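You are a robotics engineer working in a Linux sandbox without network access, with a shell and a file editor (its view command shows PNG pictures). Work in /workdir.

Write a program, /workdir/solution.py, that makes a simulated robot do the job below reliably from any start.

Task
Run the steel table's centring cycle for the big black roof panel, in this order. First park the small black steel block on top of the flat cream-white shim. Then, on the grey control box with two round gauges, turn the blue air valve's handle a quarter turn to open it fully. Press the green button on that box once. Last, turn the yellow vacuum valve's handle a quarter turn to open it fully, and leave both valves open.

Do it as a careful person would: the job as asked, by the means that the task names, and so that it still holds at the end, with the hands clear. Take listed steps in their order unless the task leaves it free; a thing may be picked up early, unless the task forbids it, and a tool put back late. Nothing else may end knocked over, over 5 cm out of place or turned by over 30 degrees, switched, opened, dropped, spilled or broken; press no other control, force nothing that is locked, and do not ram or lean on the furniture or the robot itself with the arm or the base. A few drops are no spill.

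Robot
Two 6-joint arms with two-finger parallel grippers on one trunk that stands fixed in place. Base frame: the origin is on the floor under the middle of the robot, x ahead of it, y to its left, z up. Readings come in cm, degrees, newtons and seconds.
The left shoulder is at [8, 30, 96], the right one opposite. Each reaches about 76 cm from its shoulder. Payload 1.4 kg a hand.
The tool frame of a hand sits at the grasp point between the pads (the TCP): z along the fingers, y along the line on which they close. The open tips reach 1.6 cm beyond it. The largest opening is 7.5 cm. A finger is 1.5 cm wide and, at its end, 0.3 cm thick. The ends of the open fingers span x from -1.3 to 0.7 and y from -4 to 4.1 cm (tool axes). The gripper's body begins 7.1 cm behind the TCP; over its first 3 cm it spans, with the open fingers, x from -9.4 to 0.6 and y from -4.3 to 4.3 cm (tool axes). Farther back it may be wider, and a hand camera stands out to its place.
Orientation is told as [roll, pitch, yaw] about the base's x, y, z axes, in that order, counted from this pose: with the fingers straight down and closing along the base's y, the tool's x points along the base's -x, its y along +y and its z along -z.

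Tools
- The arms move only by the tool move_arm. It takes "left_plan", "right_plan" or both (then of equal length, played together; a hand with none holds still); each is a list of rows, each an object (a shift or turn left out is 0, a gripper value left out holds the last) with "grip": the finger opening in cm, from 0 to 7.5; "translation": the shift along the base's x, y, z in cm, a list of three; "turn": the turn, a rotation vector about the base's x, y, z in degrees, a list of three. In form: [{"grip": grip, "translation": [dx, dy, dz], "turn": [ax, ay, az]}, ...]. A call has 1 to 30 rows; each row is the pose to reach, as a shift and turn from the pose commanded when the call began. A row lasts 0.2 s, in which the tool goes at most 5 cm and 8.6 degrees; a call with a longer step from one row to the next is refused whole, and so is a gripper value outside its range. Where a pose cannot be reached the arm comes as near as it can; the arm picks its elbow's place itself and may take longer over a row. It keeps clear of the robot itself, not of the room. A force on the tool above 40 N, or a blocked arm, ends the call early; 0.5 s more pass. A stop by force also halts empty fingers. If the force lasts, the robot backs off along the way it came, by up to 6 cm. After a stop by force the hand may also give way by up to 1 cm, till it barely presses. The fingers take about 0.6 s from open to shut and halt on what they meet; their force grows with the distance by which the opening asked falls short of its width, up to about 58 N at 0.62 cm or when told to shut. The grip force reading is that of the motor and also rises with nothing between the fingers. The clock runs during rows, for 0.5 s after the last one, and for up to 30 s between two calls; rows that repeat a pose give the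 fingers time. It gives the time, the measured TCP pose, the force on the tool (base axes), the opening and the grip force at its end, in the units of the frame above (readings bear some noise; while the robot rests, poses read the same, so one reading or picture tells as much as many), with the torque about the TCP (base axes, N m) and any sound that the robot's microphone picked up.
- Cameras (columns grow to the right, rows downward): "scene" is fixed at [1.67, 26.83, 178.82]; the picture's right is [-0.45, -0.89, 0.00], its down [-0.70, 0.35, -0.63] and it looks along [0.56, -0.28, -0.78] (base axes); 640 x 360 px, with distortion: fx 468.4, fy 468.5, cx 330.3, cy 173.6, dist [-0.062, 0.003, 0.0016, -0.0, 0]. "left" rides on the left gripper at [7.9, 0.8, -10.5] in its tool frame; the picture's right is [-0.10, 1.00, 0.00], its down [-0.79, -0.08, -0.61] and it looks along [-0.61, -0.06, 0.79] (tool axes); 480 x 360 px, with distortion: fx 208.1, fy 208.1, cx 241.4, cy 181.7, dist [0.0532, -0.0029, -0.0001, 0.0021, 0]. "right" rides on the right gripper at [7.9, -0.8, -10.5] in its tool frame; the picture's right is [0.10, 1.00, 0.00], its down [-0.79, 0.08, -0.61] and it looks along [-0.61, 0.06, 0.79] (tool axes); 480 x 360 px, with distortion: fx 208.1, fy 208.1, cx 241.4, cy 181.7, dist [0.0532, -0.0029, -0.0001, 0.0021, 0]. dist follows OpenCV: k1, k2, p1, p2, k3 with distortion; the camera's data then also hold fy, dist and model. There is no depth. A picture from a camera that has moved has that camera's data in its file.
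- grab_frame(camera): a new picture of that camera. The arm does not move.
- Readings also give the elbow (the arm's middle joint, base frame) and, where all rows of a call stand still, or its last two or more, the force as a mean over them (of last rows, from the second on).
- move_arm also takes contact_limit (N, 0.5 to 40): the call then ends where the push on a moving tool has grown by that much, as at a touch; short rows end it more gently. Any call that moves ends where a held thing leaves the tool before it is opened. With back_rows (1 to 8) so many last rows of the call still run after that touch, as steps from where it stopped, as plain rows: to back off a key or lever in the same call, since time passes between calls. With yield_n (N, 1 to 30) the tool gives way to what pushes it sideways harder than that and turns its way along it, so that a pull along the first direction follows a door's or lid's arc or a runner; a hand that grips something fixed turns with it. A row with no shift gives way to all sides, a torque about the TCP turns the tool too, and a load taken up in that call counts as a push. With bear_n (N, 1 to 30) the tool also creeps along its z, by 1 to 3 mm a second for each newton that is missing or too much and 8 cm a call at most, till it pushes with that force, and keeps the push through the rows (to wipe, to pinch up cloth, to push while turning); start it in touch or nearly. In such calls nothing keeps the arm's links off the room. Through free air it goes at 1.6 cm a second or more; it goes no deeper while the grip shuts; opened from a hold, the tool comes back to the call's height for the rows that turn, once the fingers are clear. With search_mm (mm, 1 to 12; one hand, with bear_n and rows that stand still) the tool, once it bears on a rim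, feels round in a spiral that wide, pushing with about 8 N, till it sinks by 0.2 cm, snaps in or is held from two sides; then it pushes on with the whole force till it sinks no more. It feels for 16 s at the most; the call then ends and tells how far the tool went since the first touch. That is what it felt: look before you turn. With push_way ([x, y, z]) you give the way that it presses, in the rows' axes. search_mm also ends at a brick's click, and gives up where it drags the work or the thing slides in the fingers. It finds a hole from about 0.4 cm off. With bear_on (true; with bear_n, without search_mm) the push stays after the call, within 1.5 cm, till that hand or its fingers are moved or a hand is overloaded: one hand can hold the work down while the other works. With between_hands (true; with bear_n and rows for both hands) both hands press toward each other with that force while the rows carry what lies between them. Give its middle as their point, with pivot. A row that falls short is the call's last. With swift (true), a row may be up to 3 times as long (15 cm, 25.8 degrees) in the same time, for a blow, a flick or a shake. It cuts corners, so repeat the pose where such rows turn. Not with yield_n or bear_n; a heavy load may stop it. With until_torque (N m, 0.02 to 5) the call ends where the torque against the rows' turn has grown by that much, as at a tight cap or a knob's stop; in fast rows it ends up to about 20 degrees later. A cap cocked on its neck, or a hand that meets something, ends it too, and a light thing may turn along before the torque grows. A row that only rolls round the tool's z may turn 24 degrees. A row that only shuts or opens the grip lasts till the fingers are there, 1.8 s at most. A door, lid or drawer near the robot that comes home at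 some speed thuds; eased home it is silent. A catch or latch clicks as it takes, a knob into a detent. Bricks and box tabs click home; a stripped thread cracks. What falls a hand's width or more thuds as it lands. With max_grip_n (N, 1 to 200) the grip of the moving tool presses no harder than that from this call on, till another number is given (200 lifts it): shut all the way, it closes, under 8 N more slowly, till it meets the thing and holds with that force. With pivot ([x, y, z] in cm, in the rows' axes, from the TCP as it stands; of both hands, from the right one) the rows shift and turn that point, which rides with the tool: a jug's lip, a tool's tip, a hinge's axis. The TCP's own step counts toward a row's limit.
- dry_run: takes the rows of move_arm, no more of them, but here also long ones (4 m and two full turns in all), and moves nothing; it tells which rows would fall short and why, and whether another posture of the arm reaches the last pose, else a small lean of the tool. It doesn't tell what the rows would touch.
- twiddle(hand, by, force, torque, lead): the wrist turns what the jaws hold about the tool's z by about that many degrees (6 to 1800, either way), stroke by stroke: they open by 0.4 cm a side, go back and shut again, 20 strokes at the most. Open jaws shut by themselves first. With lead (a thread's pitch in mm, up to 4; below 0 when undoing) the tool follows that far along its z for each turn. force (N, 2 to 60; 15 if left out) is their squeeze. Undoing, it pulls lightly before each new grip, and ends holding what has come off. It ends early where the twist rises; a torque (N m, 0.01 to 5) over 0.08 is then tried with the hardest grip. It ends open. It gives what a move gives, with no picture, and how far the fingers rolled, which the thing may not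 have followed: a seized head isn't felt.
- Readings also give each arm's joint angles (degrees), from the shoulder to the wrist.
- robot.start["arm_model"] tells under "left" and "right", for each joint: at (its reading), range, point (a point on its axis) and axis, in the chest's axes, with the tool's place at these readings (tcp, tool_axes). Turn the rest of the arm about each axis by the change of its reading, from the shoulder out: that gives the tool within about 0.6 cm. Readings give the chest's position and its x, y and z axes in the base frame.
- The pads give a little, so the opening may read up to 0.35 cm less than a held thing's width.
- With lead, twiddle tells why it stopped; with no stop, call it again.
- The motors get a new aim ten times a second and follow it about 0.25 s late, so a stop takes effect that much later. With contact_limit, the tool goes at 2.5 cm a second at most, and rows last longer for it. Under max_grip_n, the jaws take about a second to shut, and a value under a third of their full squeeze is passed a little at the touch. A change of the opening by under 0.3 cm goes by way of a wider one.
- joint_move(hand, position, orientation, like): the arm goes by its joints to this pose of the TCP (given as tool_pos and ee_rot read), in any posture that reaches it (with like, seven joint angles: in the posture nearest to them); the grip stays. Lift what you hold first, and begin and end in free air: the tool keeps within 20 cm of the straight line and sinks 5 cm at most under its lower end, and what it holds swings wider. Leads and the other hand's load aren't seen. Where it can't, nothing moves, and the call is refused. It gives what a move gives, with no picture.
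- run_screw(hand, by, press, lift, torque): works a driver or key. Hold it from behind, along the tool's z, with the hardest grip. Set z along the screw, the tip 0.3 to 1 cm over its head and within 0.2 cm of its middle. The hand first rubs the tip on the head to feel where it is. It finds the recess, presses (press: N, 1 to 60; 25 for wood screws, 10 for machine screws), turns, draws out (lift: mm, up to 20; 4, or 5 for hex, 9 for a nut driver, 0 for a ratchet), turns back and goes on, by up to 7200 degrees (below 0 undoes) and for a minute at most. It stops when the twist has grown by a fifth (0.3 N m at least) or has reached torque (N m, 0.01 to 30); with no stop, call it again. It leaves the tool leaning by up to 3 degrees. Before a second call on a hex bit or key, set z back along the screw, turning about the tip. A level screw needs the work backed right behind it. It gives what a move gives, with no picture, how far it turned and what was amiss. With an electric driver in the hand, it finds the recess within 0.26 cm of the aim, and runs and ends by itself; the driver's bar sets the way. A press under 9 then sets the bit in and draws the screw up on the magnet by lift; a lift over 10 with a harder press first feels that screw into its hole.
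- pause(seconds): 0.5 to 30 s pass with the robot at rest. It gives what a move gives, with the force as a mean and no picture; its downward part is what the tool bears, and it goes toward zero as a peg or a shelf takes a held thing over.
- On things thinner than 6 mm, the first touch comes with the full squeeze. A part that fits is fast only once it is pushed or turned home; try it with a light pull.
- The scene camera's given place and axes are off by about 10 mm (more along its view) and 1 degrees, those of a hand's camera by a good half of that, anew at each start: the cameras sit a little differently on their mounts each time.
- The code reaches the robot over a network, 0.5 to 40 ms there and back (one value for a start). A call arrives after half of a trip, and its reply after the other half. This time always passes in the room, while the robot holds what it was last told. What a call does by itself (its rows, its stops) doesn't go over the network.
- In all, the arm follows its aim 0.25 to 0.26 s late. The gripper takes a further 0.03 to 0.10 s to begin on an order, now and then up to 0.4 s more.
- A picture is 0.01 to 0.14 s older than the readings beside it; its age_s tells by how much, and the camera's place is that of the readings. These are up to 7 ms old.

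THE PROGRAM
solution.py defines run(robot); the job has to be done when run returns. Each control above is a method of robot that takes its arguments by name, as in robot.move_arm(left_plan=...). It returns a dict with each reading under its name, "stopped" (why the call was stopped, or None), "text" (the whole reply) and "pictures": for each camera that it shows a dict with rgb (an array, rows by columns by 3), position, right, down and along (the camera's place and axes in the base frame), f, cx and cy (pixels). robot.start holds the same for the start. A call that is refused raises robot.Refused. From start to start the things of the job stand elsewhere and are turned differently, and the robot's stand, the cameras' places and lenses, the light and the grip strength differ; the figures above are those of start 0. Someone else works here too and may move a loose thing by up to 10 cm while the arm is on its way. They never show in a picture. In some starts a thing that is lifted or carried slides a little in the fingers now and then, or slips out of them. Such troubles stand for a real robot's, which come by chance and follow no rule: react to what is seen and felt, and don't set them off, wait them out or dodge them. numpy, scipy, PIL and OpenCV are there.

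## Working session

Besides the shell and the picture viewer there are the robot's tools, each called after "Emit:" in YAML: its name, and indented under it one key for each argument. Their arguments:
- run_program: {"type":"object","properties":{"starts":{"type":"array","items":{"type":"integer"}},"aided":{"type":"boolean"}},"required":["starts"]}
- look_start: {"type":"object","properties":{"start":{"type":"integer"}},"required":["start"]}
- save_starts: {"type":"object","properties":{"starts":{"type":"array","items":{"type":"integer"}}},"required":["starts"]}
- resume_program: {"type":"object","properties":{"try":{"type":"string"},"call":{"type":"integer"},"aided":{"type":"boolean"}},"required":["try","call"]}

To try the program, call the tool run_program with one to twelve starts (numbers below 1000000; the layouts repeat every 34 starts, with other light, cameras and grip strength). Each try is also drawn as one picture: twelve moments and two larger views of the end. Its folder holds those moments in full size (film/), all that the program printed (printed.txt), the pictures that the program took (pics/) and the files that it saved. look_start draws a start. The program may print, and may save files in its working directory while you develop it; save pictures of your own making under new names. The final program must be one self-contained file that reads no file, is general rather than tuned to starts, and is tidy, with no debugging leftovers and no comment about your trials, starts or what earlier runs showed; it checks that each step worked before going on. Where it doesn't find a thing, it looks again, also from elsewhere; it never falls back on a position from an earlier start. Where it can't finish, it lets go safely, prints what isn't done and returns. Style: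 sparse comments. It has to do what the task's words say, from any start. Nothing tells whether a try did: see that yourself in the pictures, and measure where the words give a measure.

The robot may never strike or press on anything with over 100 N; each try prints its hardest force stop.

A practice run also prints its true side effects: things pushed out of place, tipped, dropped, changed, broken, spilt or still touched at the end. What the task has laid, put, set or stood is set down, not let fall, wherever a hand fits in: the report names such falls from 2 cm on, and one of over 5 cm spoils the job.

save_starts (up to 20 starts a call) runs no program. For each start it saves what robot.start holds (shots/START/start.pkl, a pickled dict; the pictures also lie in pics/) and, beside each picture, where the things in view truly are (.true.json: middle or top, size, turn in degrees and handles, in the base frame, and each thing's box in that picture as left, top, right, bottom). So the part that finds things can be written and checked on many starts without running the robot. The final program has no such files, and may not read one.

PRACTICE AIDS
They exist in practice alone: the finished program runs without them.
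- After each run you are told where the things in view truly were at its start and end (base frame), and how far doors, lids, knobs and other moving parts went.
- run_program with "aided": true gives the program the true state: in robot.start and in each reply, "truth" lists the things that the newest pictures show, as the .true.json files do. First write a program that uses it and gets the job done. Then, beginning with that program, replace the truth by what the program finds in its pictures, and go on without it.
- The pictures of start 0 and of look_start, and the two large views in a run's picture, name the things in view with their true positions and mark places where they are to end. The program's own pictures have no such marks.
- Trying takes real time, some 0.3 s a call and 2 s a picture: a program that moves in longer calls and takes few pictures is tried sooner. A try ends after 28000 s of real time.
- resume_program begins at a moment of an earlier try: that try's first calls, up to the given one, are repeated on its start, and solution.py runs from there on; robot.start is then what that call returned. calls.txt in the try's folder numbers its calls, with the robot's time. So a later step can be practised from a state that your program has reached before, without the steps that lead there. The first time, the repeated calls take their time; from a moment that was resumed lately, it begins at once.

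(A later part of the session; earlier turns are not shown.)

View /workdir/v/a.png

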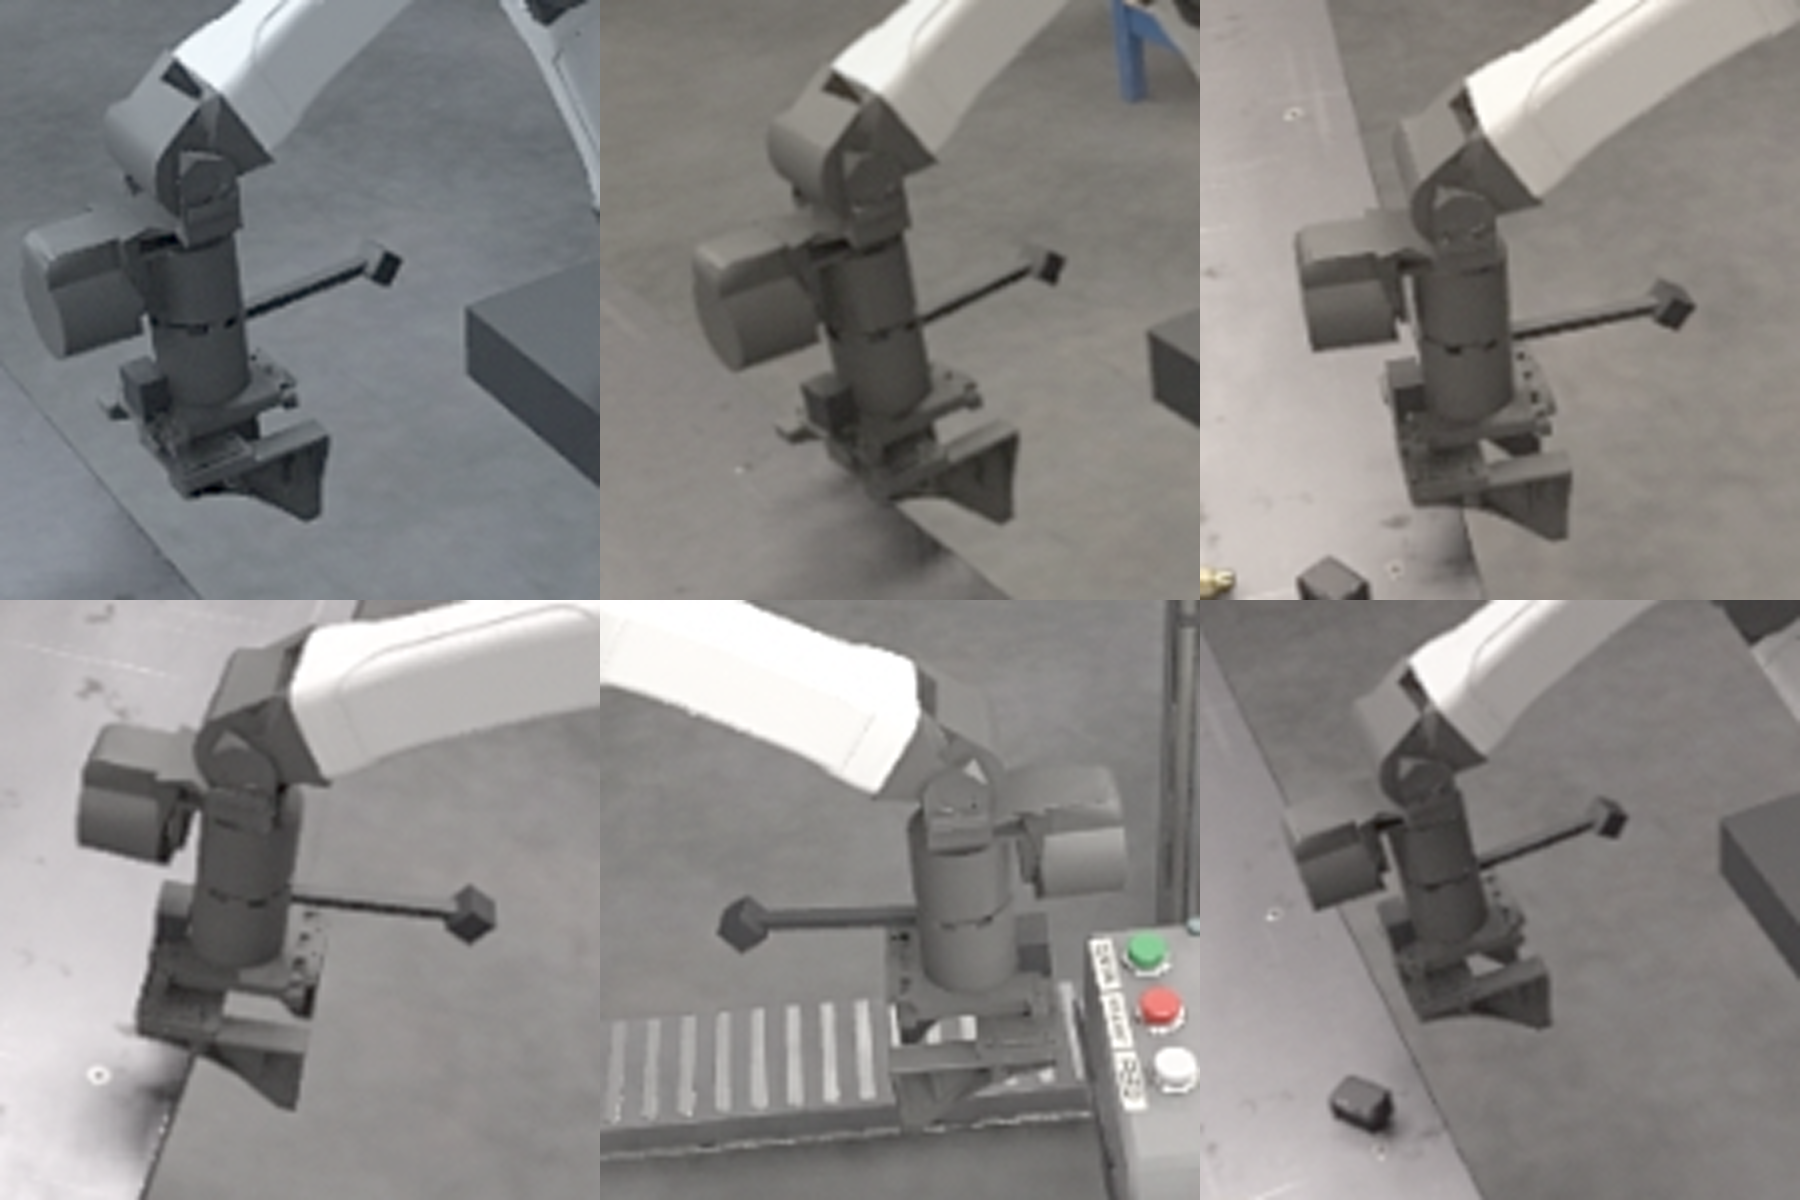

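```bash
cd /workdir; cat > dev/kin.py <<'E'
import numpy as np
from scipy.spatial.transform import Rotation as Rot
SIDE={'left':1,'right':-1}
def rot(axis,deg): return Rot.from_rotvec(np.array(axis,float)*np.radians(deg)).as_matrix()
R0=np.diag([-1.,1,-1])
def orient(az,tilt,roll=0):
    return rot([0,0,1],az)@rot([0,1,0],-tilt)@R0@rot([0,0,1],roll)
def ik(hand,p,R):
    s=SIDE[hand]
    W=p-16.63*R[:,2]-4.4*R[:,0]
    d=W-np.array([6,30*s,96.])
    a=np.arctan2(d[1],d[0]);Rl=rot([0,0,1],-np.degrees(a))@R
    z=Rl[:,2];yaw=np.arcsin(np.clip(z[1],-1,1));pitch=np.arctan2(-z[2],z[0])
    r=np.hypot(d[0],d[1])-2-7.4*np.cos(pitch);h=d[2]+7.4*np.sin(pitch)
    D=np.hypot(r,h);L1,L2=26.4,25.224
    c=(D*D-L1*L1-L2*L2)/(2*L1*L2)
    bend=np.arccos(np.clip(c,-1,1))
    q2=np.arctan2(r,h)-np.arctan2(L2*np.sin(bend),L1+L2*np.cos(bend))
    q4=np.degrees(bend)+13.76;q2=np.degrees(q2)
    q5=np.degrees(pitch)-q2-(q4-90)
    x0=np.array([-np.sin(pitch),0,-np.cos(pitch)]);y0=np.cross(z,x0)
    roll=np.degrees(np.arctan2(Rl[:,0]@y0,Rl[:,0]@x0))
    return np.array([-s*np.degrees(a),q2,0,q4,q5,90+s*np.degrees(yaw),-s*roll]),L1+L2-D
if __name__=='__main__':
    import pickle
    np.set_printoptions(precision=1,suppress=True)
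    for i in (0,28):
        s=pickle.load(open(f'shots/{i}/start.pkl','rb'))
        for h in SIDE:
            R=Rot.from_euler('xyz',s[h+'_ee_rot'],degrees=True).as_matrix()@R0
            print(ik(h,np.array(s[h+'_tool_pos']),R),s[h+'_joint angles'])
    for z in (92,99,102):
      print('z',z)
      for th in (0,15,25,30,35,40,45,50,55):
        row=[]
        for D in (0,15,30,45,60,75,90,105):
            best=0;lo=0
            for r in np.arange(20,80,.25):
                q,m=ik('right',np.array([6+r,-30,z]),orient(D,th))
                if m>0.8 and abs(q[4])<85 and abs(q[6])<114: best=r;lo=lo or r
            row.append(f'{lo:4.0f}-{best:4.1f}')
        print(th,' '.join(row))
E
python3 dev/kin.py
```

```text
(array([  0.3,   7.7,   0. , 118.1,  53.6,  89.6,  -0.3]), np.float64(19.965790122099044)) [0.3, 7.7, 0.0, 118.2, 53.6, 89.6, -0.3]
(array([-0.2, 26.7,  0. , 93.3, 59.6, 90.3, -0.2]), np.float64(11.926480190781149)) [-0.2, 26.8, 0.0, 93.2, 59.7, 90.3, -0.3]
(array([ 0.2, 26.6,  0. , 93.1, 59.9, 89.7, -0.2]), np.float64(11.88618064236806)) [0.2, 26.7, 0.0, 93.1, 60.0, 89.7, -0.2]
(array([-53.5,   2.1,   0. , 102.5,  76. ,  89.8, -53.2]), np.float64(14.711782949540414)) [-53.5, 2.1, 0.0, 102.5, 76.1, 89.8, -53.2]
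z 92
0   20-43.2   20-43.5   20-43.8   20-44.5   20-45.2   20-46.2   20-47.5   20-48.5
15   20-50.5   20-50.2   20-50.2   20-49.8   20-49.2   20-48.8   20-47.2   20-45.2
25   20-55.0   20-54.8   20-54.0   20-53.0   20-51.5   20-49.8   20-46.5   23-42.2
30   20-57.2   20-57.0   20-56.0   20-54.5   20-52.5   20-50.2   20-46.0   40-40.0
35   20-59.5   20-59.2   20-58.0   20-56.2   20-53.8   20-50.8   20-45.2    0- 0.0
40   20-61.8   20-61.2   20-60.0   20-57.8   20-54.8   20-51.2   22-44.2    0- 0.0
45   20-64.0   20-63.5   20-62.0   20-59.5   20-55.8   20-51.5   28-43.0    0- 0.0
50   20-66.0   20-65.5   20-63.8   20-61.0   20-57.0   20-52.0   35-40.8    0- 0.0
55   20-68.0   20-67.5   20-65.8   20-62.5   20-58.0   22-52.2    0- 0.0    0- 0.0
z 99
0   20-35.0   20-35.2   20-35.5   20-36.2   20-37.0   20-38.0   20-39.2   20-40.2
15   20-46.8   20-46.5   20-46.2   20-45.2   20-43.8   20-41.5   20-38.2   20-33.2
25   20-51.2   20-51.0   20-50.5   20-49.2   20-47.5   20-43.2   20-36.5    0- 0.0
30   20-53.8   20-53.5   20-52.5   20-51.0   20-49.0   20-44.2   22-34.8    0- 0.0
35   20-56.2   20-55.8   20-54.5   20-52.8   20-50.0   20-45.0   27-30.0    0- 0.0
40   20-58.5   20-58.2   20-56.8   20-54.5   20-51.2   20-45.5    0- 0.0    0- 0.0
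45   20-61.0   20-60.5   20-59.0   20-56.2   20-52.5   20-46.2    0- 0.0    0- 0.0
50   20-63.2   20-62.8   20-61.0   20-58.0   20-53.8   22-46.8    0- 0.0    0- 0.0
55   20-65.5   20-65.0   20-63.0   20-59.8   20-55.0   24-47.0    0- 0.0    0- 0.0
z 102
0   20-25.8   20-25.8   20-26.2   20-26.8   21-27.8   22-28.8   23-29.8   24-31.0
15   20-44.0   20-43.8   20-43.0   20-41.5   20-39.2   20-35.5    0- 0.0    0- 0.0
25   20-49.2   20-49.0   20-48.2   20-47.2   20-44.0   20-37.8    0- 0.0    0- 0.0
30   20-51.8   20-51.5   20-50.5   20-49.0   20-46.0   21-38.8    0- 0.0    0- 0.0
35   20-54.2   20-54.0   20-52.8   20-50.8   20-48.0   22-39.8    0- 0.0    0- 0.0
40   20-56.8   20-56.5   20-55.0   20-52.5   20-49.2   24-40.5    0- 0.0    0- 0.0
45   20-59.2   20-58.8   20-57.2   20-54.5   20-50.5   26-41.0    0- 0.0    0- 0.0
50   20-61.8   20-61.2   20-59.5   20-56.2   20-52.0   28-41.2    0- 0.0    0- 0.0
55   20-64.2   20-63.5   20-61.5   20-58.2   20-53.2   32-40.8    0- 0.0    0- 0.0
```

```bash
cd /workdir; cat > dev/lib0.py <<'E'
import numpy as np, pickle, time
from scipy.spatial.transform import Rotation as Rot
SIDE={'left':1,'right':-1}
def rot(axis,deg): return Rot.from_rotvec(np.array(axis,float)*np.radians(deg)).as_matrix()
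R0=np.diag([-1.,1,-1])
def orient(az,tilt,roll=0):
    return rot([0,0,1],az)@rot([0,1,0],-tilt)@R0@rot([0,0,1],roll)
np.set_printoptions(precision=2,suppress=True,linewidth=200)
class Bot:
    def __init__(s,robot):
        s.robot=robot;s.last=robot.start;s.log=[]
    def pose(s,h):
        return np.array(s.last[h+'_tool_pos']),Rot.from_euler('xyz',s.last[h+'_ee_rot'],degrees=True).as_matrix()@R0
    def rec(s,tag,r):
        s.last={**s.last,**r}
        d={k:v for k,v in r.items() if k!='pictures'}
        d['pictures']={c:dict(p) for c,p in r.get('pictures',{}).items()}
        s.log.append((tag,d))
    def go(s,h,p,R=None,grip=None,step=3,tag='',**kw):
        p0,Rc=s.pose(h)
        R=Rc if R is None else R
        d=np.array(p,float)-p0;w=Rot.from_matrix(R@Rc.T).as_rotvec(degrees=True)
        n=int(max(1,np.ceil(np.linalg.norm(d)/step),np.ceil(np.linalg.norm(w)/7)))
        rows=[{'translation':(d*k/n).tolist(),'turn':(w*k/n).tolist()} for k in range(1,n+1)]
        if grip is not None:
            for r in rows: r['grip']=grip
        t=time.time()
        r=s.robot.move_arm(**{h+'_plan':rows},**kw)
        s.rec(tag,r)
        p1,R1=s.pose(h)
        print(tag,h,'tgt',np.array(p,float),'err',p1-p,'rerr',Rot.from_matrix(R1@R.T).as_rotvec(degrees=True),'F',r[h+'_force'],'stop',r['stopped'],'pics',list(r.get('pictures',{})),'clock',r['clock'],round(time.time()-t,2))
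        return r
    def rel(s,h,rows,tag='',**kw):
        r=s.robot.move_arm(**{h+'_plan':rows},**kw);s.rec(tag,r)
        print(tag,h,r[h+'_tool_pos'],r[h+'_ee_rot'],'F',r[h+'_force'],'open',r[h+'_opening'],r[h+'_finger_force'],'stop',r['stopped'],'clock',r['clock'])
        return r
    def grab(s,c,tag=''):
        r=s.robot.grab_frame(camera=c);s.rec(tag,r);return r
    def save(s):
        pickle.dump(s.log,open('log.pkl','wb'))
E
cat dev/lib0.py > solution.py; cat >> solution.py <<'E'
def run(robot):
    b=Bot(robot)
    print([a for a in dir(robot) if not a.startswith('_')])
    r=b.go('left',[30,30,104],orient(0,25),tag='up')
    print(r['text']);print(r.keys())
    b.go('right',[36,-30,102],orient(0,25),tag='up')
    b.go('left',[40,22,112],orient(-10,35),tag='obs1')
    b.go('left',[48,22,108],orient(-10,40),tag='obs2')
    b.go('left',[48,22,108],orient(-10,40),tag='obs2b',grip=0)
    b.go('left',[55,20,105],orient(-10,40),tag='obs3')
    b.go('left',[50,20,106],orient(-10,35,45),tag='obs4')
    b.go('left',[50,20,106],orient(-10,35,-45),tag='obs5')
    b.go('left',[40,22,112],orient(-10,35),tag='obs1')
    b.go('right',[42,-20,106],orient(15,30),tag='obs6')
    b.go('right',[50,-26,100],orient(-19,35),tag='obs7')
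    b.go('right',[52,-25.5,96],orient(-19,35),tag='obs8')
    r=b.grab('scene');print(r['text'])
    print(robot.dry_run(right_plan=[{'translation':[10,0,0]},{'translation':[20,0,0]}])['text'])
    b.save()
E
```

```text
(no output)
```

Emit:
run_program:
  starts: [0]
  aided: true

```text
start 0: the program ran to its end; ended at 20 s after 14 calls; force stops 0; side effects: none; picture: runs/004_start0/film.png
truly, at the start (base frame, cm): setting block middle [56.4, -26.9, 91.2], turned 161.0 degrees; nylon shim middle [49.6, -4.5, 90.4], turned 96.0 degrees; air valve middle [58.6, 23.5, 98.7], turned to 0.0 degrees (shut 0.0, open 90.0); green centre button middle [49.5, 25.0, 96.9], slid to -0.0 (shut 0.0, open 0.4); vacuum valve middle [58.6, 14.0, 98.7], turned to 0.0 degrees (shut 0.0, open 90.0); red release button middle [49.5, 20.0, 96.9], slid to -0.0 (shut 0.0, open 0.4); brass air union middle [62.0, -22.5, 90.9], turned 0.0 degrees; white feed button middle [49.5, 15.0, 96.9], slid to -0.0 (shut 0.0, open 0.4); centring pusher middle [79.7, -32.3, 94.3], slid to 0.0 (shut 0.0, open 4.5)
truly, at the end (base frame, cm): setting block middle [56.4, -26.9, 91.2], turned 161.0 degrees; nylon shim middle [49.6, -4.5, 90.4], turned 96.0 degrees; vacuum valve middle [58.6, 14.0, 98.7], turned to 0.0 degrees (shut 0.0, open 90.0); brass air union middle [62.0, -22.5, 90.9], turned 0.0 degrees; white feed button middle [49.5, 15.0, 96.9], slid to -0.0 (shut 0.0, open 0.4); centring pusher middle [79.7, -32.3, 94.3], slid to 0.0 (shut 0.0, open 4.5)
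truly, parts that move: air valve turns from 0 (shut) to 90 (open) degrees: 0 at the start, 0 to 0 on the way, 0 at the end; green centre button slides from 0 (shut) to 4 (open) mm: -0 at the start, -0 to -0 on the way, -0 at the end; vacuum valve turns from 0 (shut) to 90 (open) degrees: 0 at the start, 0 to 0 on the way, 0 at the end; red release button slides from 0 (shut) to 4 (open) mm: -0 at the start, -0 to -0 on the way, -0 at the end; white feed button slides from 0 (shut) to 4 (open) mm: -0 at the start, -0 to -0 on the way, -0 at the end; centring pusher slides from 0 (shut) to 45 (open) mm: 0 at the start, 0 to 0 on the way, 0 at the end
1.26]
right_tool_pos: [39.87, -30.27, 88.47]
right_ee_rot: [-0.4, -0.4, 0.0]
right_force: [0.5, -0.2, 0.3]
right_torque: [-0.01, 0.02, -0.01]
right_opening: 7.5
right_finger_force: 0.1
right_joint angles: [-0.3, 26.8, 0.0, 93.2, 59.6, 90.3, -0.3]
right_elbow: [19.94, -30.12, 119.5]
left joints allow a turn about the tool's z of: [130.0, -130.0]
chest position: [0.01, -0.01, 96.0]
chest axes: [[1.0, 0.0, 0.0], [0.0, 1.0, 0.0], [0.0, 0.0, 1.0]]
dict_keys(['stopped', 'text', 'clock', 'left_tool_pos', 'left_ee_rot', 'left_force', 'left_torque', 'left_opening', 'left_finger_force', 'left_joint angles', 'left_elbow', 'right_tool_pos', 'right_ee_rot', 'right_force', 'right_torque', 'right_opening', 'right_finger_force', 'right_joint angles', 'right_elbow', "left joints allow a turn about the tool's z of", 'chest position', 'chest axes', 'truth', 'pictures'])
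up right tgt [ 36. -30. 102.] err [-0.01  0.1   0.05] rerr [-0.18 -0.    0.12] F [0.4, -0.7, -0.5] stop None pics [] clock 3.3 0.6
obs1 left tgt [ 40.  22. 112.] err [-0.23  0.39  0.77] rerr [-0.17 -0.99  0.2 ] F [-4.5, 3.3, -6.0] stop None pics [] clock 5.1 0.72
obs2 left tgt [ 48.  22. 108.] err [ 0.09 -0.11 -0.05] rerr [-0.23  0.04  0.01] F [-1.5, -1.1, 0.8] stop None pics [] clock 6.4 0.68
obs2b left tgt [ 48.  22. 108.] err [ 0.13 -0.12 -0.12] rerr [0.17 0.07 0.13] F [0.0, -0.2, 0.4] stop None pics [] clock 7.7 0.48
obs3 left tgt [ 55.  20. 105.] err [ 0.09 -0.06  0.29] rerr [-0.09 -0.49 -0.2 ] F [-9.0, 1.9, -4.4] stop None pics [] clock 8.8 0.48
obs4 left tgt [ 50.  20. 106.] err [ 0.4  -0.02 -0.55] rerr [0.26 0.61 0.5 ] F [5.3, -1.2, 2.9] stop None pics [] clock 10.8 0.71
obs5 left tgt [ 50.  20. 106.] err [-0.29  0.02 -0.19] rerr [ 0.85  0.75 -0.47] F [5.7, -1.4, 4.3] stop None pics [] clock 13.9 1.26
obs1 left tgt [ 40.  22. 112.] err [0.24 0.03 0.07] rerr [-1.1  -0.12  0.15] F [1.0, 0.7, -2.6] stop None pics [] clock 15.9 0.73
obs6 right tgt [ 42. -20. 106.] err [ 0.17 -0.41  0.09] rerr [ 0.33 -0.22 -0.45] F [0.4, -1.0, -0.5] stop None pics [] clock 17.5 0.77
obs7 right tgt [ 50. -26. 100.] err [-0.58  0.57  0.08] rerr [0.19 0.57 1.2 ] F [-3.6, -0.2, -1.8] stop None pics [] clock 19.0 0.6
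obs8 right tgt [ 52.  -25.5  96. ] err [0.44 0.13 0.55] rerr [ 0.11 -0.67 -0.07] F [-3.6, -1.0, -0.4] stop None pics [] clock 19.9 0.46
taken
right hand would fall short: row 2 (row 2: the arm can't take that pose from this posture; short by 8.9 cm and 0.0 degrees; no clear posture reaches the last pose from here)
```

```bash
cd /workdir; ls runs/004_start0 runs/004_start0/*/; cat runs/004_start0/calls.txt | cut -c1-200 | head -5; head -20 runs/004_start0/printed.txt
cat dev/lib0.py > solution.py; cat >> solution.py <<'E'
def run(robot):
    b=Bot(robot)
    def go(h,*a,**k):
        b.go(h,*a,**k);t=time.time();r=b.grab(h,k['tag']);print('  grab',r.get('clock'),time.time()-t,list(r.keys()))
    b.go('left',[30,30,104],orient(0,25),tag='up')
    b.go('right',[36,-30,102],orient(0,25),tag='up')
    go('left',[40,22,112],orient(-10,35),tag='obs1')
    go('left',[48,22,108],orient(-10,40),tag='obs2')
    go('left',[48,22,108],orient(-10,40),tag='obs2b',grip=0)
    go('left',[55,20,105],orient(-10,40),tag='obs3')
    go('left',[50,20,106],orient(-10,35,45),tag='obs4')
    go('left',[50,20,106],orient(-10,35,-45),tag='obs5')
    go('left',[40,22,112],orient(-10,35),tag='obs1')
    go('right',[42,-20,106],orient(15,30),tag='obs6')
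    go('right',[50,-26,100],orient(-19,35),tag='obs7')
    go('right',[52,-25.5,96],orient(-19,35),tag='obs8')
    go('right',[46,-10,104],orient(25,35),tag='obs9')
    go('right',[48,-6,97],orient(25,45),tag='obs10')
    r=b.grab('scene')
    b.save()
E
```

```text
runs/004_start0:
calls.txt
film
film.png
log.pkl
pics
printed.txt
solution.py

runs/004_start0/film/:
00_0s.png
01_0s.png
02_5s.png
03_5s.png
04_11s.png
05_11s.png
06_16s.png
07_16s.png
08_20s.png
09_20s.png
10_20s.png
11_20s.png

runs/004_start0/pics/:
000_left.json
000_left.png
000_right.json
000_right.png
000_scene.json
000_scene.png
016_scene.json
016_scene.png
1 1.8 s move_arm
2 3.3 s move_arm
3 5.1 s move_arm
4 6.4 s move_arm
5 7.7 s move_arm
['Refused', 'start']
up left tgt [ 30.  30. 104.] err [-0.05 -0.13 -0.53] rerr [ 0.   0.6 -0.1] F [0.2, -0.6, -2.0] stop None pics [] clock 1.8 0.75
clock: 1.8
left_tool_pos: [29.95, 29.87, 103.47]
left_ee_rot: [0.0, -24.4, -0.1]
left_force: [0.2, -0.6, -2.0]
left_torque: [-0.04, -0.05, 0.03]
left_opening: 7.51
left_finger_force: 0.1
left_joint angles: [0.3, -18.6, 0.0, 108.3, 66.0, 90.1, 0.2]
left_elbow: [-0.38, 29.9, 121.26]
right_tool_pos: [39.87, -30.27, 88.47]
right_ee_rot: [-0.4, -0.4, 0.0]
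right_force: [0.5, -0.2, 0.3]
right_torque: [-0.01, 0.02, -0.01]
right_opening: 7.5
right_finger_force: 0.1
right_joint angles: [-0.3, 26.8, 0.0, 93.2, 59.6, 90.3, -0.3]
right_elbow: [19.94, -30.12, 119.5]
left joints allow a turn about the tool's z of: [130.0, -130.0]
```

Emit:
run_program:
  starts: [0]
  aided: true

```text
start 0: the program ran to its end; ended at 24 s after 27 calls; force stops 0; side effects: none; picture: runs/005_start0/film.png
truly, at the start (base frame, cm): setting block middle [56.4, -26.9, 91.2], turned 161.0 degrees; nylon shim middle [49.6, -4.5, 90.4], turned 96.0 degrees; air valve middle [58.6, 23.5, 98.7], turned to 0.0 degrees (shut 0.0, open 90.0); green centre button middle [49.5, 25.0, 96.9], slid to -0.0 (shut 0.0, open 0.4); vacuum valve middle [58.6, 14.0, 98.7], turned to 0.0 degrees (shut 0.0, open 90.0); red release button middle [49.5, 20.0, 96.9], slid to -0.0 (shut 0.0, open 0.4); brass air union middle [62.0, -22.5, 90.9], turned 0.0 degrees; white feed button middle [49.5, 15.0, 96.9], slid to -0.0 (shut 0.0, open 0.4); centring pusher middle [79.7, -32.3, 94.3], slid to 0.0 (shut 0.0, open 4.5)
truly, at the end (base frame, cm): setting block middle [56.4, -26.9, 91.2], turned 161.0 degrees; nylon shim middle [49.6, -4.5, 90.4], turned 96.0 degrees; air valve middle [58.6, 23.5, 98.7], turned to 0.0 degrees (shut 0.0, open 90.0); green centre button middle [49.5, 25.0, 96.9], slid to -0.0 (shut 0.0, open 0.4); vacuum valve middle [58.6, 14.0, 98.7], turned to 0.0 degrees (shut 0.0, open 90.0); red release button middle [49.5, 20.0, 96.9], slid to -0.0 (shut 0.0, open 0.4); white feed button middle [49.5, 15.0, 96.9], slid to -0.0 (shut 0.0, open 0.4); brass air union middle [62.0, -22.5, 90.9], turned 0.0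 degrees; centring pusher middle [79.7, -32.3, 94.3], slid to 0.0 (shut 0.0, open 4.5)
truly, parts that move: air valve turns from 0 (shut) to 90 (open) degrees: 0 at the start, 0 to 0 on the way, 0 at the end; green centre button slides from 0 (shut) to 4 (open) mm: -0 at the start, -0 to -0 on the way, -0 at the end; vacuum valve turns from 0 (shut) to 90 (open) degrees: 0 at the start, 0 to 0 on the way, 0 at the end; red release button slides from 0 (shut) to 4 (open) mm: -0 at the start, -0 to -0 on the way, -0 at the end; white feed button slides from 0 (shut) to 4 (open) mm: -0 at the start, -0 to -0 on the way, -0 at the end; centring pusher slides from 0 (shut) to 45 (open) mm: 0 at the start, 0 to 0 on the way, 0 at the end; gauge needle turns from 0 (shut) to 270 (open) degrees: 0 at the start, 0 to 0 on the way, 0 at the end; gauge needle turns from 0 (shut) to 270 (open) degrees: 0 at the start, 0 to 0 on the way, 0 at the end
 rerr [-0.17 -0.99  0.2 ] F [-4.5, 3.3, -6.0] stop None pics [] clock 5.1 0.73
  grab None 1.4994876384735107 ['stopped', 'text', 'taken', 'truth', 'pictures']
obs2 left tgt [ 48.  22. 108.] err [-0.01 -0.15 -0.3 ] rerr [0.1  0.59 0.1 ] F [-1.9, 0.0, 0.7] stop None pics [] clock 6.5 0.54
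  grab None 0.6385064125061035 ['stopped', 'text', 'taken', 'truth', 'pictures']
obs2b left tgt [ 48.  22. 108.] err [ 0.2  -0.03 -0.21] rerr [-0.06  0.11 -0.06] F [2.0, -1.3, 1.5] stop None pics [] clock 7.8 0.49
  grab None 0.6507508754730225 ['stopped', 'text', 'taken', 'truth', 'pictures']
obs3 left tgt [ 55.  20. 105.] err [ 0.19 -0.15  0.61] rerr [-0.42 -1.04 -0.3 ] F [-8.1, 3.0, -4.1] stop None pics [] clock 9.0 0.48
  grab None 0.599759578704834 ['stopped', 'text', 'taken', 'truth', 'pictures']
obs4 left tgt [ 50.  20. 106.] err [ 0.32 -0.05 -0.66] rerr [0.3  0.53 0.64] F [5.1, -1.1, 2.7] stop None pics [] clock 11.0 0.73
  grab None 0.8395023345947266 ['stopped', 'text', 'taken', 'truth', 'pictures']
obs5 left tgt [ 50.  20. 106.] err [-0.34  0.13 -0.04] rerr [ 0.91  0.68 -0.37] F [6.2, -2.0, 3.7] stop None pics [] clock 14.2 1.1
  grab None 1.08890700340271 ['stopped', 'text', 'taken', 'truth', 'pictures']
obs1 left tgt [ 40.  22. 112.] err [ 0.36 -0.02  0.09] rerr [-0.92 -0.05  0.27] F [3.4, 0.0, 2.0] stop None pics [] clock 16.2 0.79
  grab None 0.7520096302032471 ['stopped', 'text', 'taken', 'truth', 'pictures']
obs6 right tgt [ 42. -20. 106.] err [ 0.22 -0.4   0.08] rerr [ 0.21 -0.46 -0.35] F [-1.3, 0.1, -0.2] stop None pics [] clock 17.8 0.62
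  grab None 0.909599781036377 ['stopped', 'text', 'taken', 'truth', 'pictures']
obs7 right tgt [ 50. -26. 100.] err [-0.65  0.57  0.05] rerr [0.48 0.9  0.91] F [-7.2, -1.6, -3.3] stop None pics [] clock 19.4 0.61
  grab None 0.626929759979248 ['stopped', 'text', 'taken', 'truth', 'pictures']
obs8 right tgt [ 52.  -25.5  96. ] err [0.39 0.21 0.51] rerr [-0.02 -1.05 -0.27] F [-6.5, -1.5, -1.7] stop None pics [] clock 20.4 0.42
  grab None 0.5425317287445068 ['stopped', 'text', 'taken', 'truth', 'pictures']
obs9 right tgt [ 46. -10. 104.] err [ 0.22 -0.49 -1.16] rerr [-1.02  0.63 -0.65] F [-1.5, -1.7, -3.4] stop None pics [] clock 22.4 0.74
  grab None 0.958627462387085 ['stopped', 'text', 'taken', 'truth', 'pictures']
obs10 right tgt [48. -6. 97.] err [0.01 0.16 0.92] rerr [ 0.34 -0.06  0.48] F [0.4, 0.6, 1.2] stop None pics [] clock 23.6 0.5
  grab None 0.625765323638916 ['stopped', 'text', 'taken', 'truth', 'pictures']
```

```bash
cd /workdir; ls runs/005_start0/pics; cat > dev/mont.py <<'E'
import sys,glob,cv2,numpy as np
def mont(files,out,cols=4,gamma=0.75,size=(480,360)):
    ims=[]
    for f in files:
        im=cv2.imread(f) if isinstance(f,str) else f
        im=(255*(im/255.)**gamma).astype(np.uint8)
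        s=min(size[0]/im.shape[1],size[1]/im.shape[0])
        im=cv2.resize(im,None,fx=s,fy=s,interpolation=cv2.INTER_CUBIC if s>1 else cv2.INTER_AREA)
        c=np.zeros((size[1],size[0],3),np.uint8);c[:im.shape[0],:im.shape[1]]=im[:size[1],:size[0]]
        if isinstance(f,str): cv2.putText(c,'/'.join(f.split('/')[-3::2])[:-4],(4,14),0,0.45,(0,255,255),1)
        ims.append(c)
    while len(ims)%cols: ims.append(np.zeros_like(ims[0]))
    cv2.imwrite(out,np.vstack([np.hstack(ims[i:i+cols]) for i in range(0,len(ims),cols)]))
if __name__=='__main__':
    mont(sys.argv[2:],sys.argv[1])
E
python3 dev/mont.py v/a.png $(ls runs/005_start0/pics/*.png | grep -v '/000_' | grep -v scene)
```

```text
000_left.json
000_left.png
000_right.json
000_right.png
000_scene.json
000_scene.png
005_left.json
005_left.png
007_left.json
007_left.png
009_left.json
009_left.png
011_left.json
011_left.png
014_left.json
014_left.png
016_left.json
016_left.png
019_left.json
019_left.png
021_right.json
021_right.png
023_right.json
023_right.png
025_right.json
025_right.png
028_right.json
028_right.png
030_right.json
030_right.png
031_scene.json
031_scene.png
```

View /workdir/v/a.png

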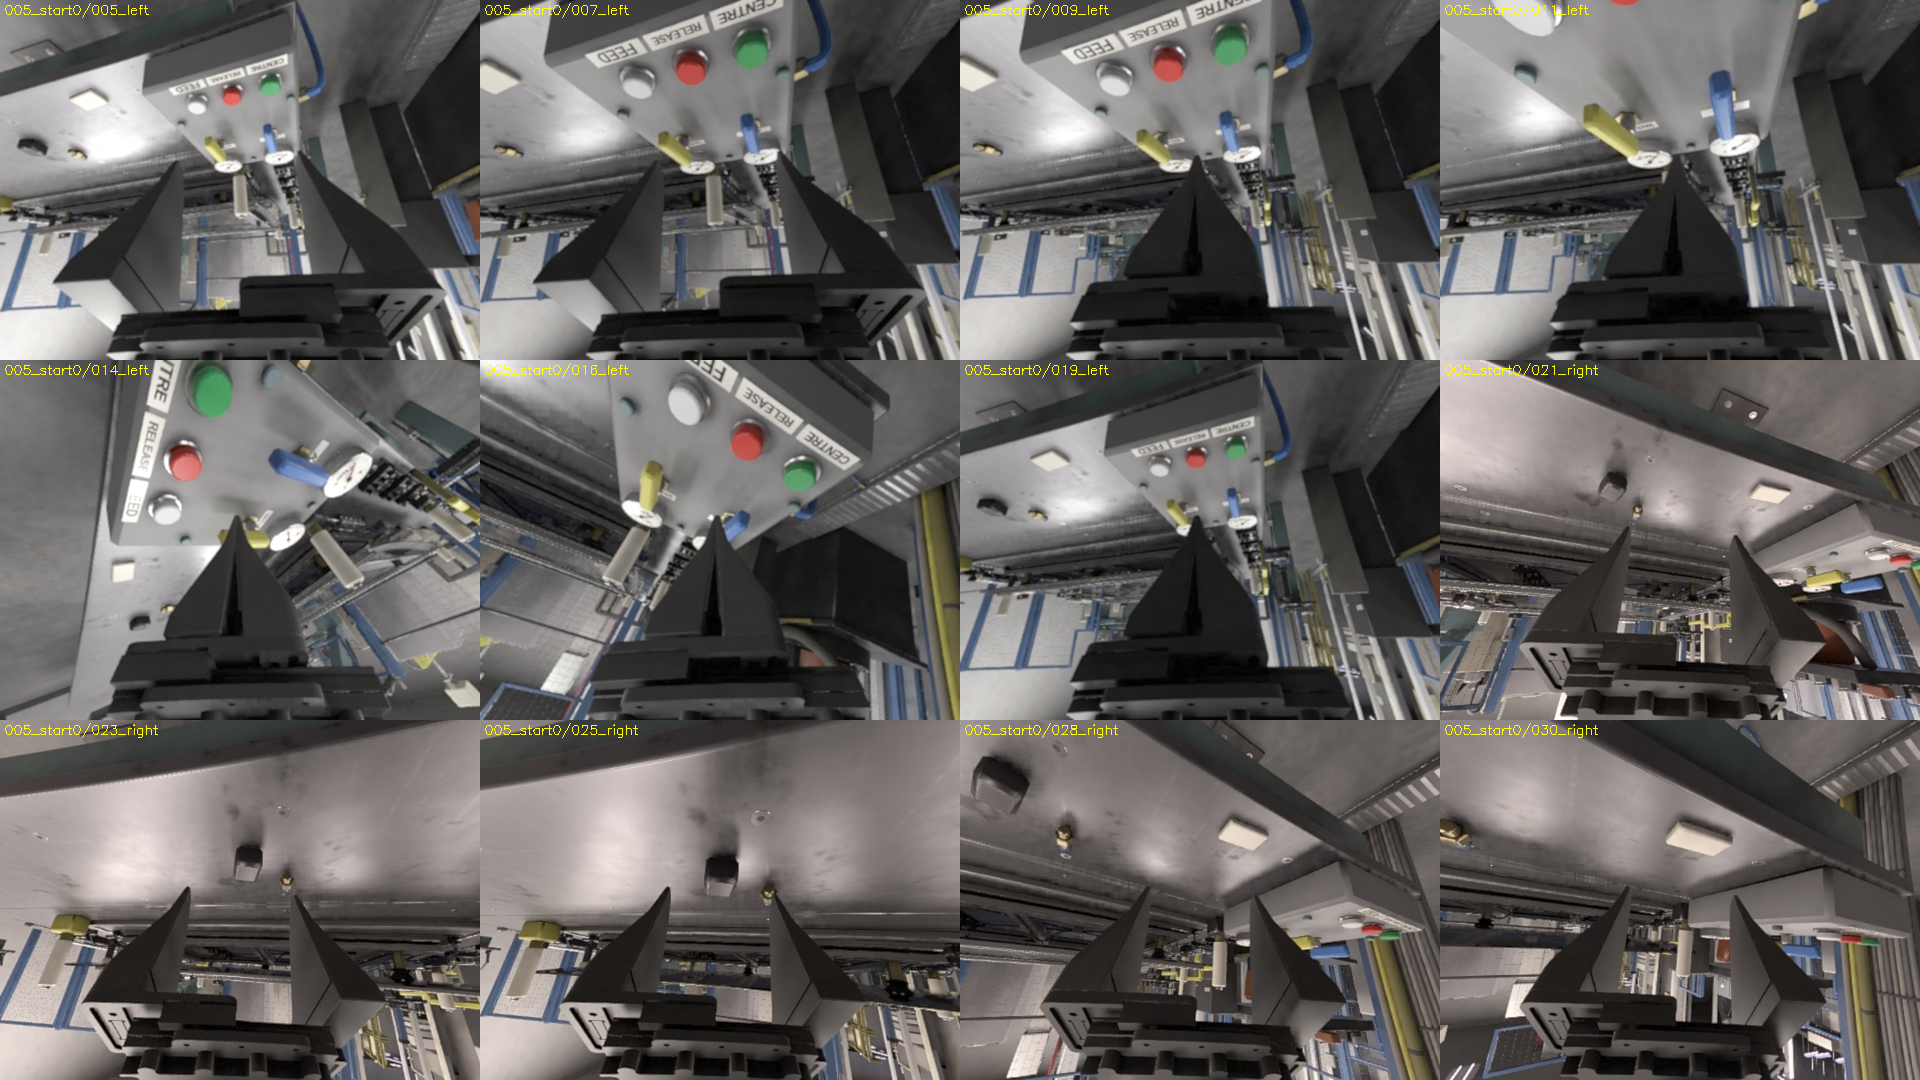

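```bash
cd /workdir; cat > dev/e1.py <<'E'
import pickle,numpy as np,cv2,sys
from scipy.spatial.transform import Rotation as Rot
from scipy.optimize import least_squares
np.set_printoptions(precision=2,suppress=True,linewidth=200)
def proj(p,P,dR=None,dt=0):
    R=np.array([p['right'],p['down'],p['along']]).T
    if dR is not None: R=Rot.from_rotvec(dR,degrees=True).as_matrix()@R
    c=(np.atleast_2d(P)-p['position']-dt)@R
    x=c[:,0]/c[:,2];y=c[:,1]/c[:,2];k1,k2,p1,p2,k3=p['dist'];r=x*x+y*y;k=1+k1*r+k2*r*r
    return np.c_[p['f']*(x*k+2*p1*x*y+p2*(r+2*x*x))+p['cx'],p['fy']*(y*k+p1*(r+2*y*y)+2*p2*x*y)+p['cy']]
if __name__=='__main__':
  log=pickle.load(open(sys.argv[1]+'/log.pkl','rb'))
  ims=[]
  for tag,r in log:
    if 'left_tool_pos' in r: last=r
    for c,p in r['pictures'].items():
        im=cv2.resize(p['rgb'][...,::-1],None,fx=2,fy=2,interpolation=cv2.INTER_CUBIC)
        tr=r['truth'];tr=tr['things'] if isinstance(tr,dict) else tr
        for t in tr:
            P=t.get('handles',[t['centre']])[0]
            u=proj(p,P)[0]
            if np.abs(u).max()<2000: cv2.drawMarker(im,tuple(int(v) for v in (u+.5)*2),(0,0,255),0,12)
        ims.append(im)
        if len(ims)==1: print(r['truth'])
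  cv2.imwrite('v/a.png',np.vstack([np.hstack([ims[0],ims[1]]),np.hstack([ims[9],ims[10]])]))
E
python3 dev/e1.py runs/005_start0
```

```text
[{'name': 'setting block', 'centre': [56.4, -26.9, 91.2], 'size': [4.0, 3.0, 2.5], 'yaw': 161.0, 'tilt': 0, 'foot_top_z': [90.0, 92.5]}, {'name': 'nylon shim', 'centre': [49.6, -4.5, 90.4], 'size': [5.0, 3.0, 0.8], 'yaw': 96.0, 'tilt': 0, 'foot_top_z': [90.0, 90.8]}, {'name': 'air valve', 'centre': [58.6, 23.5, 98.7], 'handles': [[57.0, 23.5, 98.9]], 'moves': 'turns', 'axis': [0.0, 0.0, 1.0], 'pivot': [60.5, 23.5, 96.3], 'now': 0.0, 'shut_open': [0.0, 90.0]}, {'name': 'green centre button', 'centre': [49.5, 25.0, 96.9], 'handles': [[49.5, 25.0, 97.3]], 'moves': 'slides', 'axis': [0.0, 0.0, -1.0], 'now': -0.0, 'shut_open': [0.0, 0.4]}, {'name': 'vacuum valve', 'centre': [58.6, 14.0, 98.7], 'handles': [[57.0, 14.0, 98.9]], 'moves': 'turns', 'axis': [0.0, 0.0, 1.0], 'pivot': [60.5, 14.0, 96.3], 'now': 0.0, 'shut_open': [0.0, 90.0]}, {'name': 'red release button', 'centre': [49.5, 20.0, 96.9], 'handles': [[49.5, 20.0, 97.3]], 'moves': 'slides', 'axis': [0.0, 0.0, -1.0], 'now': -0.0, 'shut_open': [0.0, 0.4]}, {'name': 'white feed button', 'centre': [49.5, 15.0, 96.9], 'handles': [[49.5, 15.0, 97.3]], 'moves': 'slides', 'axis': [0.0, 0.0, -1.0], 'now': -0.0, 'shut_open': [0.0, 0.4]}, {'name': 'brass air union', 'centre': [62.0, -22.5, 90.9], 'size': [3.6, 2.0, 1.7], 'yaw': 0.0, 'tilt': 0, 'foot_top_z': [90.0, 91.7]}, {'name': 'centring pusher', 'centre': [79.7, -32.3, 94.3], 'moves': 'slides', 'axis': [1.0, 0.0, 0.0], 'now': 0.0, 'shut_open': [0.0, 4.5]}]
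```

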